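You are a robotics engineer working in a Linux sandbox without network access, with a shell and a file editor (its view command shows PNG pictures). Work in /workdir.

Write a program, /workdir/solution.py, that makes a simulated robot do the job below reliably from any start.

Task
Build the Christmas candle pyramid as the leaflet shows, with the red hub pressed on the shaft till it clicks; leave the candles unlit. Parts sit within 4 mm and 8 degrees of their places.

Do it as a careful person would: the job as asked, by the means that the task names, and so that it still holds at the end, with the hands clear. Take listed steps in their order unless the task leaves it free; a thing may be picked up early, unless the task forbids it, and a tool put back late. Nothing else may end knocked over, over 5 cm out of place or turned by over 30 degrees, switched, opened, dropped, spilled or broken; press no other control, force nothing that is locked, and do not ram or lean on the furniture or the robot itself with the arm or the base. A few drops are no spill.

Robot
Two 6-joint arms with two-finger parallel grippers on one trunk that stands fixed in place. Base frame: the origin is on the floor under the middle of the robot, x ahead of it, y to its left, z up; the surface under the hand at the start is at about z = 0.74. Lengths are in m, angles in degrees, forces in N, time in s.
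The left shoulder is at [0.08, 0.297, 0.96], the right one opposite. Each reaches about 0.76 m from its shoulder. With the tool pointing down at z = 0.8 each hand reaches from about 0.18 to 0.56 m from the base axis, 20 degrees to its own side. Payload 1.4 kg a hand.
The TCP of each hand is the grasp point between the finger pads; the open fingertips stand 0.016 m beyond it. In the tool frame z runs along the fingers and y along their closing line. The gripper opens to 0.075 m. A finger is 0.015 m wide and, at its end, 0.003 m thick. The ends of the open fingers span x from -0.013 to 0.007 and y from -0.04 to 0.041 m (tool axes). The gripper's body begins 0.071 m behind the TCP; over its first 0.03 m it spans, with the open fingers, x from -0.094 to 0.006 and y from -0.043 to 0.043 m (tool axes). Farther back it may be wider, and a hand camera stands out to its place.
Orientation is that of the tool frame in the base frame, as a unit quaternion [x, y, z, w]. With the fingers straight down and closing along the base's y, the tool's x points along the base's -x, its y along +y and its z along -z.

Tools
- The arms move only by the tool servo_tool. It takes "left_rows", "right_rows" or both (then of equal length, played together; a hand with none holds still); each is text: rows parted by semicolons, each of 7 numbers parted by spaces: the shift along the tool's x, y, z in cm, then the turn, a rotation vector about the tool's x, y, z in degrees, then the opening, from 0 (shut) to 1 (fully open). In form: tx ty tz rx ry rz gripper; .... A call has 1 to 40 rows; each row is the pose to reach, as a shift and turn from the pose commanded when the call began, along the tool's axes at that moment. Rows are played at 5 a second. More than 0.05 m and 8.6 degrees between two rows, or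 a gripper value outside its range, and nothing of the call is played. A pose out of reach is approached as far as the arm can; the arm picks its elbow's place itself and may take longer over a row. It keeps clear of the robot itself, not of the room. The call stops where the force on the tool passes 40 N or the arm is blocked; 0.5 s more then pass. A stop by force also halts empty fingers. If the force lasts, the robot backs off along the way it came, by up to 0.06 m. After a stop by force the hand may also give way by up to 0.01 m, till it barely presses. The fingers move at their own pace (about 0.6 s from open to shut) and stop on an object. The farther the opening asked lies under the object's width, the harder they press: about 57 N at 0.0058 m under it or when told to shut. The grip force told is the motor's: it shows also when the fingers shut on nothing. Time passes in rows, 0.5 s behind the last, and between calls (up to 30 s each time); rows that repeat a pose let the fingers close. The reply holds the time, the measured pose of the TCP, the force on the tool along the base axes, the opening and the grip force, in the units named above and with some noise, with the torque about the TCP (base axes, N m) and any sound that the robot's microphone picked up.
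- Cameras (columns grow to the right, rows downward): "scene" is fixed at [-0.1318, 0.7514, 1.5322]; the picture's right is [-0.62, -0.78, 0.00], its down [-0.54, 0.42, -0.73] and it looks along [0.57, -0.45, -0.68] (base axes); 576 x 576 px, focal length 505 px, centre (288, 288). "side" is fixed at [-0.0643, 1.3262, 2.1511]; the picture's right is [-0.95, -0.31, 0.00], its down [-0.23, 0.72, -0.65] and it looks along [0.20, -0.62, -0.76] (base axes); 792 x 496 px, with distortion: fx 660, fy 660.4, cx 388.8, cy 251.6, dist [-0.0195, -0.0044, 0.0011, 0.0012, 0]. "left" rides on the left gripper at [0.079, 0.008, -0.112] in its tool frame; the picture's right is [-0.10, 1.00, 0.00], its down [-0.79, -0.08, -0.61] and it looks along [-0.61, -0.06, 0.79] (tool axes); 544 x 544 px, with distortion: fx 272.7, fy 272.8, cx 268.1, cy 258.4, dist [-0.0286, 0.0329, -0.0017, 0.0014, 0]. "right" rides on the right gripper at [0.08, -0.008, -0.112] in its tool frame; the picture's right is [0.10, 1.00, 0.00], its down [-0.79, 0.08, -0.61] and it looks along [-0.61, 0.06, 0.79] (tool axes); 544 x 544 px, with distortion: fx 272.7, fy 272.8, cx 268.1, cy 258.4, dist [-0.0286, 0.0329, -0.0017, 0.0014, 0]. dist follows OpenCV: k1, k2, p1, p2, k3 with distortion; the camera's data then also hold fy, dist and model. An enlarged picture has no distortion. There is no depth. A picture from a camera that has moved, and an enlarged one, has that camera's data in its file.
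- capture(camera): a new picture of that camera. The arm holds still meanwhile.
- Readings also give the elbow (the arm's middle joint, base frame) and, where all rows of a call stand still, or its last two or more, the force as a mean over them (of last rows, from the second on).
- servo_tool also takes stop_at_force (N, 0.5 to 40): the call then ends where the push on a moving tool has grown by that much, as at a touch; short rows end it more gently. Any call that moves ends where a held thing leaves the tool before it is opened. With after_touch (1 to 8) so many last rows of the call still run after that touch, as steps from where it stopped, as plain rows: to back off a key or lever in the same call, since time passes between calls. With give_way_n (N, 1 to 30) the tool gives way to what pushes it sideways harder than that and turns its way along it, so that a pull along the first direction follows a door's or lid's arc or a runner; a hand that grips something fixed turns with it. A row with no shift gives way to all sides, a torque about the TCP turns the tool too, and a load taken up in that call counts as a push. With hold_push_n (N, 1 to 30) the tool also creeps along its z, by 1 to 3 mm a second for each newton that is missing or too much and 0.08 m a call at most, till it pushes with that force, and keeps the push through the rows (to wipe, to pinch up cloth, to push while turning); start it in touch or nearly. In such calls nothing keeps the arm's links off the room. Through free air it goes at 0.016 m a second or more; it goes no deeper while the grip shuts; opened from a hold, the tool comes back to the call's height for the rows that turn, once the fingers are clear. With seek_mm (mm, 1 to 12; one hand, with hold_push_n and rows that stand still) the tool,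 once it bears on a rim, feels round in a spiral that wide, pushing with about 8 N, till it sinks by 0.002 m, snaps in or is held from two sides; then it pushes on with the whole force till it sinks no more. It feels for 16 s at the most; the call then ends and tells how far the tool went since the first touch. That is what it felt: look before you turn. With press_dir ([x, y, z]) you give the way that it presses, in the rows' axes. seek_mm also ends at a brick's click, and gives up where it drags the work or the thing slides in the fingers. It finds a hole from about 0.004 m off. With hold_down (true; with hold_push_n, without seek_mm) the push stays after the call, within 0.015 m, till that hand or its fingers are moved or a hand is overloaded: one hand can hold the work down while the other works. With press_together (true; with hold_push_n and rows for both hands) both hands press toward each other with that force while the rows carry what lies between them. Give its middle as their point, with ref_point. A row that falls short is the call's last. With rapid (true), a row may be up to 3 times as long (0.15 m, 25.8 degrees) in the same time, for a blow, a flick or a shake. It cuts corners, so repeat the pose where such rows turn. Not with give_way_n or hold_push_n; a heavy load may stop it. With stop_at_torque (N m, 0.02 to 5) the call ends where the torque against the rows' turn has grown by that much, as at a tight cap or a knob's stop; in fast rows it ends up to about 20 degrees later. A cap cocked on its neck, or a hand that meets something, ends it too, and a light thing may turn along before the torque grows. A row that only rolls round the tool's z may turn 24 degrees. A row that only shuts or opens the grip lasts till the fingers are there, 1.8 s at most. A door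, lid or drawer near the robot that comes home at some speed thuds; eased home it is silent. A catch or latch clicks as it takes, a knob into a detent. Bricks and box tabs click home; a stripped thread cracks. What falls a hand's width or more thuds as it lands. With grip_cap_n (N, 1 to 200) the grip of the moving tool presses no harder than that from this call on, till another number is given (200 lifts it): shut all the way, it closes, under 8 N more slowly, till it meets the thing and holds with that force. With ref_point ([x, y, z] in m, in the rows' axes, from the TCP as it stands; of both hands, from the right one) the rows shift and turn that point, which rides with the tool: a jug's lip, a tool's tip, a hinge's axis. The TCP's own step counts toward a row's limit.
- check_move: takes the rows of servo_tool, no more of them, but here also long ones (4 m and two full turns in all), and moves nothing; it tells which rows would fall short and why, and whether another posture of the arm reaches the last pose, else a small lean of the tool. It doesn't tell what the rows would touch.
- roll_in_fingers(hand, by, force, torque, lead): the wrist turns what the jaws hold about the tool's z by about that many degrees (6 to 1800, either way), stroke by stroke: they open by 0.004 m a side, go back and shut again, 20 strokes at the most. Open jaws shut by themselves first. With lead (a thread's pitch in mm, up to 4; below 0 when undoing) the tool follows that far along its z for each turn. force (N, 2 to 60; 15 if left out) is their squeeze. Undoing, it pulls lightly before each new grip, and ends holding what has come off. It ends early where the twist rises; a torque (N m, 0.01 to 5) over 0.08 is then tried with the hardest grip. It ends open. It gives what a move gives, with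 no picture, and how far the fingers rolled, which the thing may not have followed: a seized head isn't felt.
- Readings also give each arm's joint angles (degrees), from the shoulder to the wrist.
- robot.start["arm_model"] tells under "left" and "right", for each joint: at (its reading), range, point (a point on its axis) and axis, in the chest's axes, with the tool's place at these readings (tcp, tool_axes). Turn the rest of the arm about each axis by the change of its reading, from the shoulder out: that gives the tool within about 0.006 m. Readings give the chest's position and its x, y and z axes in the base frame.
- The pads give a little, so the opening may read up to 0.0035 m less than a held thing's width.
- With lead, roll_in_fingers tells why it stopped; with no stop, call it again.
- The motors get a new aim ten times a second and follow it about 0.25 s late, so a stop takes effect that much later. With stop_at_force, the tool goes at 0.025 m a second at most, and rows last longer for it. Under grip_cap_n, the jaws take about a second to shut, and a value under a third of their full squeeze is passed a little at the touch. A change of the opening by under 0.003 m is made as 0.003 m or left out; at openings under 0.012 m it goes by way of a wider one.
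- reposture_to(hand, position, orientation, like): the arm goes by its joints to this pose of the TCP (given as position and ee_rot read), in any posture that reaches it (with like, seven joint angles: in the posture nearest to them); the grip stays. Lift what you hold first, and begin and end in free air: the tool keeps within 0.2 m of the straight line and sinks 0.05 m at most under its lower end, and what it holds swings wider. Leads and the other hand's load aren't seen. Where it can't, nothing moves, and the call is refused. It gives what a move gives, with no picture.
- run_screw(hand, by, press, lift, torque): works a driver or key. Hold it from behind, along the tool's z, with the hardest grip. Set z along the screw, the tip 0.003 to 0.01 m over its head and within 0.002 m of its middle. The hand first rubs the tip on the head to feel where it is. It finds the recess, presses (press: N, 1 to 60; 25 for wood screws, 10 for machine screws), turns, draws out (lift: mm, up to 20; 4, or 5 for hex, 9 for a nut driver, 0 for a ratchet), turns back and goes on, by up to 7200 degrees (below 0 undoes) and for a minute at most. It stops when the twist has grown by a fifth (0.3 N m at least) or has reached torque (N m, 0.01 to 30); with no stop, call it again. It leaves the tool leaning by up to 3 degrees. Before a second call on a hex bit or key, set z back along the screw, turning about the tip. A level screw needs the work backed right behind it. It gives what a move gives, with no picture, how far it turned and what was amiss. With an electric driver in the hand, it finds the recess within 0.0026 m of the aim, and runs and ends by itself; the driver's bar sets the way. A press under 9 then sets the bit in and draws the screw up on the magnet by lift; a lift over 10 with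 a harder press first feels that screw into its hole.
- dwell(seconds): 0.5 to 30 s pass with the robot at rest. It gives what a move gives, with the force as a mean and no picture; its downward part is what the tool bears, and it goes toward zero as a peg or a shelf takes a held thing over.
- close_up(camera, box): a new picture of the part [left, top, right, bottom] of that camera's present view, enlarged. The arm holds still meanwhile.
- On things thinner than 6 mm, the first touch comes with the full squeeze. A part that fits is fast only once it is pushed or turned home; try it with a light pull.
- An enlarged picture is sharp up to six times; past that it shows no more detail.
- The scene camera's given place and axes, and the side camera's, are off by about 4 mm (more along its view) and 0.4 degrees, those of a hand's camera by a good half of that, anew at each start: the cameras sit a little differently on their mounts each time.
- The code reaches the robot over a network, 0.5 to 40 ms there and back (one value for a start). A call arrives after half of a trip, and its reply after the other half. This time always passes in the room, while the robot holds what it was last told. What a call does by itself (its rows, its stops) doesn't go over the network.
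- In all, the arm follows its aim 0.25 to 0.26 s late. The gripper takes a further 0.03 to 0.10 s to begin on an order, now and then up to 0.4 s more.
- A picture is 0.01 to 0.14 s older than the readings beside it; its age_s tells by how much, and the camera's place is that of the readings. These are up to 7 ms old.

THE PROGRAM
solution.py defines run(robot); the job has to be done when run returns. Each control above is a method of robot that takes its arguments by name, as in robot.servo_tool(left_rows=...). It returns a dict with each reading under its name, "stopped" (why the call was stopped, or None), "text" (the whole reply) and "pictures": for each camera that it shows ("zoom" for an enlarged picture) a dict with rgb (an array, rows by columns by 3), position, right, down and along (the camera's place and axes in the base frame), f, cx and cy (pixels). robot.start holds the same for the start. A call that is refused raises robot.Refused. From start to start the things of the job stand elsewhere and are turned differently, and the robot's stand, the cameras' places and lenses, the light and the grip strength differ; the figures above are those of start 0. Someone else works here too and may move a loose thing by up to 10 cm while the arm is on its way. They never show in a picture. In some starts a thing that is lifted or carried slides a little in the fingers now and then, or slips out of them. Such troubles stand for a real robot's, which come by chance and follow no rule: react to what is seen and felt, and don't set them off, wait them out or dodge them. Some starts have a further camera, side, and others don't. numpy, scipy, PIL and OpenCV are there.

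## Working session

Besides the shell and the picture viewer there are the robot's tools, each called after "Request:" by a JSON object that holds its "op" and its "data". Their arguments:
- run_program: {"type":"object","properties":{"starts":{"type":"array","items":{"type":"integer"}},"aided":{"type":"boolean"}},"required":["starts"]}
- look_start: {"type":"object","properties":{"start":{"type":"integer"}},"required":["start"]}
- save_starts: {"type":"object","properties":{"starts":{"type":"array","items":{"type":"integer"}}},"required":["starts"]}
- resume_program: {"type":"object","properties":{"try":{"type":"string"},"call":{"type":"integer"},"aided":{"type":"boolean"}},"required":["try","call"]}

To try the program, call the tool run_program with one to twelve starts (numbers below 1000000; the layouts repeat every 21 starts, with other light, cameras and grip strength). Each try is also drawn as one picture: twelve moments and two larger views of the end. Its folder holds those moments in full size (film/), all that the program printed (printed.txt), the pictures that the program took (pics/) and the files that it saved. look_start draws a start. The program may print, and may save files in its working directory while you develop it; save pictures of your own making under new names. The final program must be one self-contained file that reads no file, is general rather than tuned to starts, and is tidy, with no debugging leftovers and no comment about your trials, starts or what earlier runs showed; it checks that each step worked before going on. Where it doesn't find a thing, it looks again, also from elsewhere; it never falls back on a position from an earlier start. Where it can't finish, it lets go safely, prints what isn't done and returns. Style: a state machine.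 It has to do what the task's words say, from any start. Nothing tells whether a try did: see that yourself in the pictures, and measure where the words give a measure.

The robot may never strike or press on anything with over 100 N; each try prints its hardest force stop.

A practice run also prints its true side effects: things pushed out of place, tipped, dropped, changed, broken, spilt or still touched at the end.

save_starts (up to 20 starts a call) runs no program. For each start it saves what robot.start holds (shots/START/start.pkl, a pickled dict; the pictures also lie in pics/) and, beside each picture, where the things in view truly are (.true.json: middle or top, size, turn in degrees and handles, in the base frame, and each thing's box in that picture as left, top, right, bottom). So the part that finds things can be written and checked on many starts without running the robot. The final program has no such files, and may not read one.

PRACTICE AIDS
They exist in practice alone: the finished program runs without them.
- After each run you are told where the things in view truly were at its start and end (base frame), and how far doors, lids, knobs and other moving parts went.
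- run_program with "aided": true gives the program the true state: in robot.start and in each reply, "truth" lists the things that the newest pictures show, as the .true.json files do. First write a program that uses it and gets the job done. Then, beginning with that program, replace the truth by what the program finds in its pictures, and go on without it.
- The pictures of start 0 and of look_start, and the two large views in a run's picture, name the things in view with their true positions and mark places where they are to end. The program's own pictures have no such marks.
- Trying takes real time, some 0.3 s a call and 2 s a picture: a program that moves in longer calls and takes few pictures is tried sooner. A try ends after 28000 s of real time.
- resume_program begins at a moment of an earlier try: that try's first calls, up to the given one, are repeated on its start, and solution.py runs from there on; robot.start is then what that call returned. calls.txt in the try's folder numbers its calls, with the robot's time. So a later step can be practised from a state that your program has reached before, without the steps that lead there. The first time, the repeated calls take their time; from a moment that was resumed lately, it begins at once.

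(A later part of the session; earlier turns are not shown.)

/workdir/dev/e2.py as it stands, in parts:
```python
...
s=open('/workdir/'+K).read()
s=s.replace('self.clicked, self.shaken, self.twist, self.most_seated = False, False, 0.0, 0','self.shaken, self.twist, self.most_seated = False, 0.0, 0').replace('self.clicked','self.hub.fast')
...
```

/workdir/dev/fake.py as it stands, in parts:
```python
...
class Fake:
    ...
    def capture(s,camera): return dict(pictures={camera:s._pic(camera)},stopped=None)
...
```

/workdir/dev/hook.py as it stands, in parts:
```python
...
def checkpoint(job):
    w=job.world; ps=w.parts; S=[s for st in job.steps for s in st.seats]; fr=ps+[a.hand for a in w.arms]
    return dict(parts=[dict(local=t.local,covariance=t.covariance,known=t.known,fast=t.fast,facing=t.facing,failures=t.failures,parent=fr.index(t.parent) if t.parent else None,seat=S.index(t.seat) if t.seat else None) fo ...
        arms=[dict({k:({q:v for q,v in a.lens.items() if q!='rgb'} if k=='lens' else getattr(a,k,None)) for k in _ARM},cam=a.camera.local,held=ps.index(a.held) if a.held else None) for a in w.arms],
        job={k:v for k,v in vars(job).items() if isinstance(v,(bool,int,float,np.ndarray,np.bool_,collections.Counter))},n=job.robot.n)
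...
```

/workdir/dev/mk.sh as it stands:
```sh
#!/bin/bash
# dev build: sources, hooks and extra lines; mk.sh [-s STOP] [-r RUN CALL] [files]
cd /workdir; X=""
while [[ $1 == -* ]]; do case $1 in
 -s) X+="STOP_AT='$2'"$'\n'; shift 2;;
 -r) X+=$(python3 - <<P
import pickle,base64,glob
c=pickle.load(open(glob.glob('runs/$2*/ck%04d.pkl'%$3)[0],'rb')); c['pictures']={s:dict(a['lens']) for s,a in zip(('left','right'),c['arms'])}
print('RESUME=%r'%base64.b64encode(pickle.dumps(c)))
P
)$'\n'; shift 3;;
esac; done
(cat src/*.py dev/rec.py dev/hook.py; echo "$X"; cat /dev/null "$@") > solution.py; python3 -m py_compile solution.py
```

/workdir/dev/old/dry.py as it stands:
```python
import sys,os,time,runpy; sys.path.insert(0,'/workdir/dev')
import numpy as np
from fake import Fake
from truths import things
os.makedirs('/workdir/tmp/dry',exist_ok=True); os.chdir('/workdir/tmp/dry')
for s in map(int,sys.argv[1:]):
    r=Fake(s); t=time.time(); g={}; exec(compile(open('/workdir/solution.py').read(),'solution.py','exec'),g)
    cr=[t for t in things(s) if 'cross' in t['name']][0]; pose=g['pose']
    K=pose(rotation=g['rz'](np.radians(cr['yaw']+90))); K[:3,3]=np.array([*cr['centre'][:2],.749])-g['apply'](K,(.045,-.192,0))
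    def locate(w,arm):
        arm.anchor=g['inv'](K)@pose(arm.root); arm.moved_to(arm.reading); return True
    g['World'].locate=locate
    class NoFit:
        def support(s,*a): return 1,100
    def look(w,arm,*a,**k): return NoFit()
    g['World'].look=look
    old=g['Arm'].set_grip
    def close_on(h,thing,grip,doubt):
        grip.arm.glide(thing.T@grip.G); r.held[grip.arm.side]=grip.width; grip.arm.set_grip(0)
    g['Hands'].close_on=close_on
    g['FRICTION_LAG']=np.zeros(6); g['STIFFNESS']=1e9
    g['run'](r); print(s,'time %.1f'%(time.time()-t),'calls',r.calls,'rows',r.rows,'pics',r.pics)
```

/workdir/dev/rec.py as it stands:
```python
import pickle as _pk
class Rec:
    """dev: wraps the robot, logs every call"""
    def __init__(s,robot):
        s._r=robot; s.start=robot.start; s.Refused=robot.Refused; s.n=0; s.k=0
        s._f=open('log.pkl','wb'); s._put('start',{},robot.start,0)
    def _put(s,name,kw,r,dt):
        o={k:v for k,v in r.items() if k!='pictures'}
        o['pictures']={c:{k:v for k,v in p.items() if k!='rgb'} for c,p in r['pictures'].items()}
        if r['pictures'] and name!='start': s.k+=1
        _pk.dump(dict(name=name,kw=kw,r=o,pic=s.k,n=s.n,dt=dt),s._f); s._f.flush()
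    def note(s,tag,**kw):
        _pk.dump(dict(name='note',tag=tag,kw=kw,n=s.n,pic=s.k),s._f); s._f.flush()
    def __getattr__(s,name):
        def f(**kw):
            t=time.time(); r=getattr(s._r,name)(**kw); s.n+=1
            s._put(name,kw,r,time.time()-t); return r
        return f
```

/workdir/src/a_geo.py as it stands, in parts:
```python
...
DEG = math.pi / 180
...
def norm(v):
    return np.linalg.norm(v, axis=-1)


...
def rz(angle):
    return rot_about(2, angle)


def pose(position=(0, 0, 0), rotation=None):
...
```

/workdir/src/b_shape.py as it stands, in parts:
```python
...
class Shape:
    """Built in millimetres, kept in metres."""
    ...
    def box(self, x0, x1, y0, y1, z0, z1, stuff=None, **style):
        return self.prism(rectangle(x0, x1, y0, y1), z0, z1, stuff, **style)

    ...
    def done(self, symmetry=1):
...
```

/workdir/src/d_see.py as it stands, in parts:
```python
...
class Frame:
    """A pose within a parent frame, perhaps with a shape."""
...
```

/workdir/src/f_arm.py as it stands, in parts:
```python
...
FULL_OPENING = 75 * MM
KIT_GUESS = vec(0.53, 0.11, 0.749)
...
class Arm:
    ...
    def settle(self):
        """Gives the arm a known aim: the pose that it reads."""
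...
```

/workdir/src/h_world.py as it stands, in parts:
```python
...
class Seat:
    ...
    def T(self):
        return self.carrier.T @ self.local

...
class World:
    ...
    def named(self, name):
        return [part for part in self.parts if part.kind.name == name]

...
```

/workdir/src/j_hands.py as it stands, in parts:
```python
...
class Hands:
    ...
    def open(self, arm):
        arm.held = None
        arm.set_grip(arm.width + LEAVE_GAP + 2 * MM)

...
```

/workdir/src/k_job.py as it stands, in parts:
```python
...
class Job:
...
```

```bash
cd /workdir; cat > dev/x_mid.py <<'E'
# ---- dev: begin in the middle of a tidy try
_survey=Job.survey
def survey(self):
    nxt=_survey(self)
    if self.hub.seat and FAST: self.hub.fast=True
    return nxt
Job.survey=survey
def run(robot):
    l=robot.capture(camera='left'); r=robot.capture(camera='right')
    robot=Rec(robot); robot.start=dict(r,pictures=dict(l['pictures'],**r['pictures']))
    job=Job(robot); job.world.unseen=Frame(pose(),None,Shape(grain=12).box(-130,130,-130,130,205,210).done())
    for a in job.world.arms: a.grip=a.width/FULL_OPENING
    try: job.run()
    finally: _pk.dump(checkpoint(job),open('end.pkl','wb'))
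    print('seated',sum(t.seat is not None for t in job.world.parts),'troubles',job.troubles,'calls',robot.n)
E
echo "FAST=True" > /tmp/f.py; dev/mk.sh /tmp/f.py dev/x_mid.py && echo ok
```

```text
ok
```

Request:
{"op": "resume_program", "data": {"try": "047_start239", "call": 1108}}

```text
start 239: the program crashed; ended at 1246 s after 2 calls; force stops 0; side effects: none; picture: runs/050_start239/film.png
truly, at the start (base frame, m): eight-sided pyramid base middle [0.556, 0.038, 0.758], turned -90.0 degrees; white turntable middle [0.622, -0.301, 0.84], turned -90.0 degrees; wooden snowman middle [0.368, 0.128, 0.778], turned -153.0 degrees; wooden fir tree middle [0.352, 0.215, 0.773], turned 20.0 degrees; wooden fir tree middle [0.374, 0.04, 0.782], turned -69.0 degrees; turned pillar middle [0.489, -0.12, 0.819], turned -90.0 degrees; turned pillar middle [0.489, -0.166, 0.819], turned -90.0 degrees; turned pillar middle [0.489, -0.212, 0.819], turned -90.0 degrees; turned pillar middle [0.489, -0.258, 0.819], turned -90.0 degrees; top cross middle [0.622, -0.174, 0.761], turned -90.0 degrees; fan paddle middle [0.489, 0.338, 0.771], turned -90.0 degrees; fan paddle middle [0.353, 0.307, 0.752], turned -66.0 degrees; fan paddle middle [0.489, 0.188, 0.771], turned -90.0 degrees; fan paddle middle [0.662, 0.386, 0.754], turned 88.0 degrees; fan paddle middle [0.625, 0.263, 0.771], turned -90.0 degrees; fan paddle middle [0.625, 0.188, 0.771], turned -90.0 degrees
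truly, at the end (base frame, m): eight-sided pyramid base middle [0.556, 0.034, 0.758], turned -94.0 degrees; white turntable middle [0.557, 0.033, 0.845], turned -60.0 degrees; wooden snowman middle [0.526, 0.016, 0.801], turned -59.0 degrees; wooden fir tree middle [0.587, 0.016, 0.804], turned -180.0 degrees; wooden fir tree middle [0.556, 0.069, 0.805], turned -70.0 degrees; turned pillar middle [0.612, 0.082, 0.824], turned -60.0 degrees; turned pillar middle [0.5, -0.014, 0.824], turned -86.0 degrees; turned pillar middle [0.508, 0.089, 0.824], turned -59.0 degrees; turned pillar middle [0.604, -0.022, 0.824], turned -81.0 degrees; top cross middle [0.556, 0.033, 0.894], turned -94.0 degrees; fan paddle middle [0.592, -0.03, 0.939], turned -152.0 degrees; fan paddle middle [0.52, -0.028, 0.94], turned 148.0 degrees; fan paddle middle [0.63, 0.031, 0.939], turned -92.0 degrees; fan paddle middle [0.601, 0.324, 0.761], turned -47.0 degrees; fan paddle middle [0.524, 0.096, 0.94], turned 28.0 degrees; fan paddle middle [0.595, 0.094, 0.939], turned -32.0 degrees
Traceback (most recent call last):
  File "solution.py", line 3167, in run
    job=Job(robot); job.world.unseen=Frame(pose(),None,Shape(grain=12).box(-130,130,-130,130,205,210).done())
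  File "solution.py", line 2717, in __init__
    self.robot, self.world = robot, World(robot)
                                    ~~~~~^^^^^^^
  File "solution.py", line 1716, in __init__
    self.arms = [Arm(robot, side, news) for side in ('left', 'right')]
                 ~~~^^^^^^^^^^^^^^^^^^^
  File "solution.py", line 1176, in __init__
    self.command = self.read_pose(robot.start)
                   ~~~~~~~~~~~~~~^^^^^^^^^^^^^
  File "solution.py", line 1197, in read_pose
    return pose(reply[self.side + '_position'], Rotation.from_quat(reply[self.side + '_ee_rot']).as_matrix())
                ~~~~~^^^^^^^^^^^^^^^^^^^^^^^^^
KeyError: 'left_position'
```

```bash
cd /workdir; sed -i "s/robot=Rec(robot); robot.start=dict(r,pictures=dict(l\['pictures'\],\*\*r\['pictures'\]))/robot=Rec(robot); robot.start=dict(robot.start,pictures=dict(l['pictures'],**r['pictures']))/" dev/x_mid.py; grep -n "robot.start=" dev/x_mid.py; dev/mk.sh /tmp/f.py dev/x_mid.py && echo ok; ps aux | grep dry.py | head -3; cat tmp/o1 tmp/o2 | cut -c1-190
```

```text
10:    robot=Rec(robot); robot.start=dict(robot.start,pictures=dict(l['pictures'],**r['pictures']))
ok
agent    12909  0.0  0.0   4320  2696 ?        S    05:23   0:00 grep dry.py
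0 kit 502 212 seated 20 over 3 steer 4 calls 476 pics 632 97s None 
2 kit 516 59 seated 20 over 0 steer 10 calls 492 pics 644 99s None 
4 kit 566 61 seated 20 over 5 steer 10 calls 538 pics 684 125s None 
6 kit 583 161 seated 20 over 4 steer 5 calls 489 pics 644 95s None 
8 kit 556 6 seated 20 over 5 steer 6 calls 504 pics 662 109s None 
10 kit 506 71 seated 20 over 3 steer 6 calls 489 pics 642 127s None 
12 kit 513 166 seated 20 over 3 steer 4 calls 474 pics 630 107s None 
14 kit 579 158 seated 20 over 3 steer 8 calls 502 pics 654 122s None 
16 kit 571 5 seated 20 over 7 steer 6 calls 523 pics 672 183s None 
18 kit 558 52 seated 20 over 6 steer 11 calls 548 pics 698 146s None 
20 kit 571 155 seated 20 over 1 steer 8 calls 482 pics 636 83s None 
1 kit 460 11 seated 20 over 5 steer 5 calls 495 pics 650 148s None 
3 kit 586 214 seated 20 over 1 steer 9 calls 491 pics 642 93s None 
5 kit 508 48 seated 20 over 0 steer 9 calls 484 pics 638 86s None 
7 kit 522 155 seated 20 over 2 steer 5 calls 474 pics 628 89s None 
9 kit 526 58 seated 20 over 3 steer 6 calls 488 pics 644 120s None 
11 kit 512 159 seated 20 over 1 steer 4 calls 453 pics 612 83s None 
13 kit 566 126 seated 20 over 4 steer 5 calls 484 pics 642 145s None 
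15 kit 528 115 seated 20 over 4 steer 4 calls 480 pics 640 93s None 
17 kit 468 67 seated 20 over 2 steer 7 calls 482 pics 638 157s None 
19 kit 587 55 seated 20 over 7 steer 9 calls 549 pics 698 200s None 
```

Request:
{"op": "resume_program", "data": {"try": "047_start239", "call": 1108}}

```text
start 239: the program ran to its end; ended at 3064 s after 975 calls; force stops 2, the hardest at 50 N; side effects: none; picture: runs/051_start239/film.png
truly, at the start (base frame, m): eight-sided pyramid base middle [0.556, 0.038, 0.758], turned -90.0 degrees; white turntable middle [0.622, -0.301, 0.84], turned -90.0 degrees; wooden snowman middle [0.368, 0.128, 0.778], turned -153.0 degrees; wooden fir tree middle [0.352, 0.215, 0.773], turned 20.0 degrees; wooden fir tree middle [0.374, 0.04, 0.782], turned -69.0 degrees; turned pillar middle [0.489, -0.12, 0.819], turned -90.0 degrees; turned pillar middle [0.489, -0.166, 0.819], turned -90.0 degrees; turned pillar middle [0.489, -0.212, 0.819], turned -90.0 degrees; turned pillar middle [0.489, -0.258, 0.819], turned -90.0 degrees; top cross middle [0.622, -0.174, 0.761], turned -90.0 degrees; fan paddle middle [0.489, 0.338, 0.771], turned -90.0 degrees; fan paddle middle [0.353, 0.307, 0.752], turned -66.0 degrees; fan paddle middle [0.489, 0.188, 0.771], turned -90.0 degrees; fan paddle middle [0.662, 0.386, 0.754], turned 88.0 degrees; fan paddle middle [0.625, 0.263, 0.771], turned -90.0 degrees; fan paddle middle [0.625, 0.188, 0.771], turned -90.0 degrees
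truly, at the end (base frame, m): eight-sided pyramid base middle [0.561, 0.053, 0.758], turned -103.0 degrees; white turntable middle [0.539, 0.119, 0.854], turned -7.0 degrees; wooden snowman middle [0.525, 0.083, 0.813], turned -3.0 degrees; wooden fir tree middle [0.511, 0.026, 0.779], turned -118.0 degrees; wooden fir tree middle [0.549, -0.015, 0.779], turned 57.0 degrees; turned pillar middle [0.664, 0.152, 0.767], turned -26.0 degrees; turned pillar middle [0.49, 0.009, 0.825], turned -87.0 degrees; turned pillar middle [0.537, 0.228, 0.763], turned 16.0 degrees; turned pillar middle [0.71, -0.222, 0.756], turned -27.0 degrees; top cross middle [0.535, 0.119, 0.837], turned -15.0 degrees; fan paddle middle [0.63, 0.116, 0.93], turned -93.0 degrees; fan paddle middle [0.593, 0.057, 0.941], turned -151.0 degrees; fan paddle middle [0.599, 0.18, 0.937], turned -34.0 degrees; fan paddle middle [0.601, 0.324, 0.761], turned -47.0 degrees; fan paddle middle [0.491, 0.124, 0.963], turned 87.0 degrees; fan paddle middle [0.529, 0.185, 0.953], turned 27.0 degrees
Not done: turntable (1), snowman (1), tree (2), pillar (4), cross (1), candle (1), hub (1), paddle (6), pressing the hub. Last trouble: not in sight: tree, hub, cross, turntable, snowman, paddle, paddle.
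seated 3 troubles 14 calls 973
```

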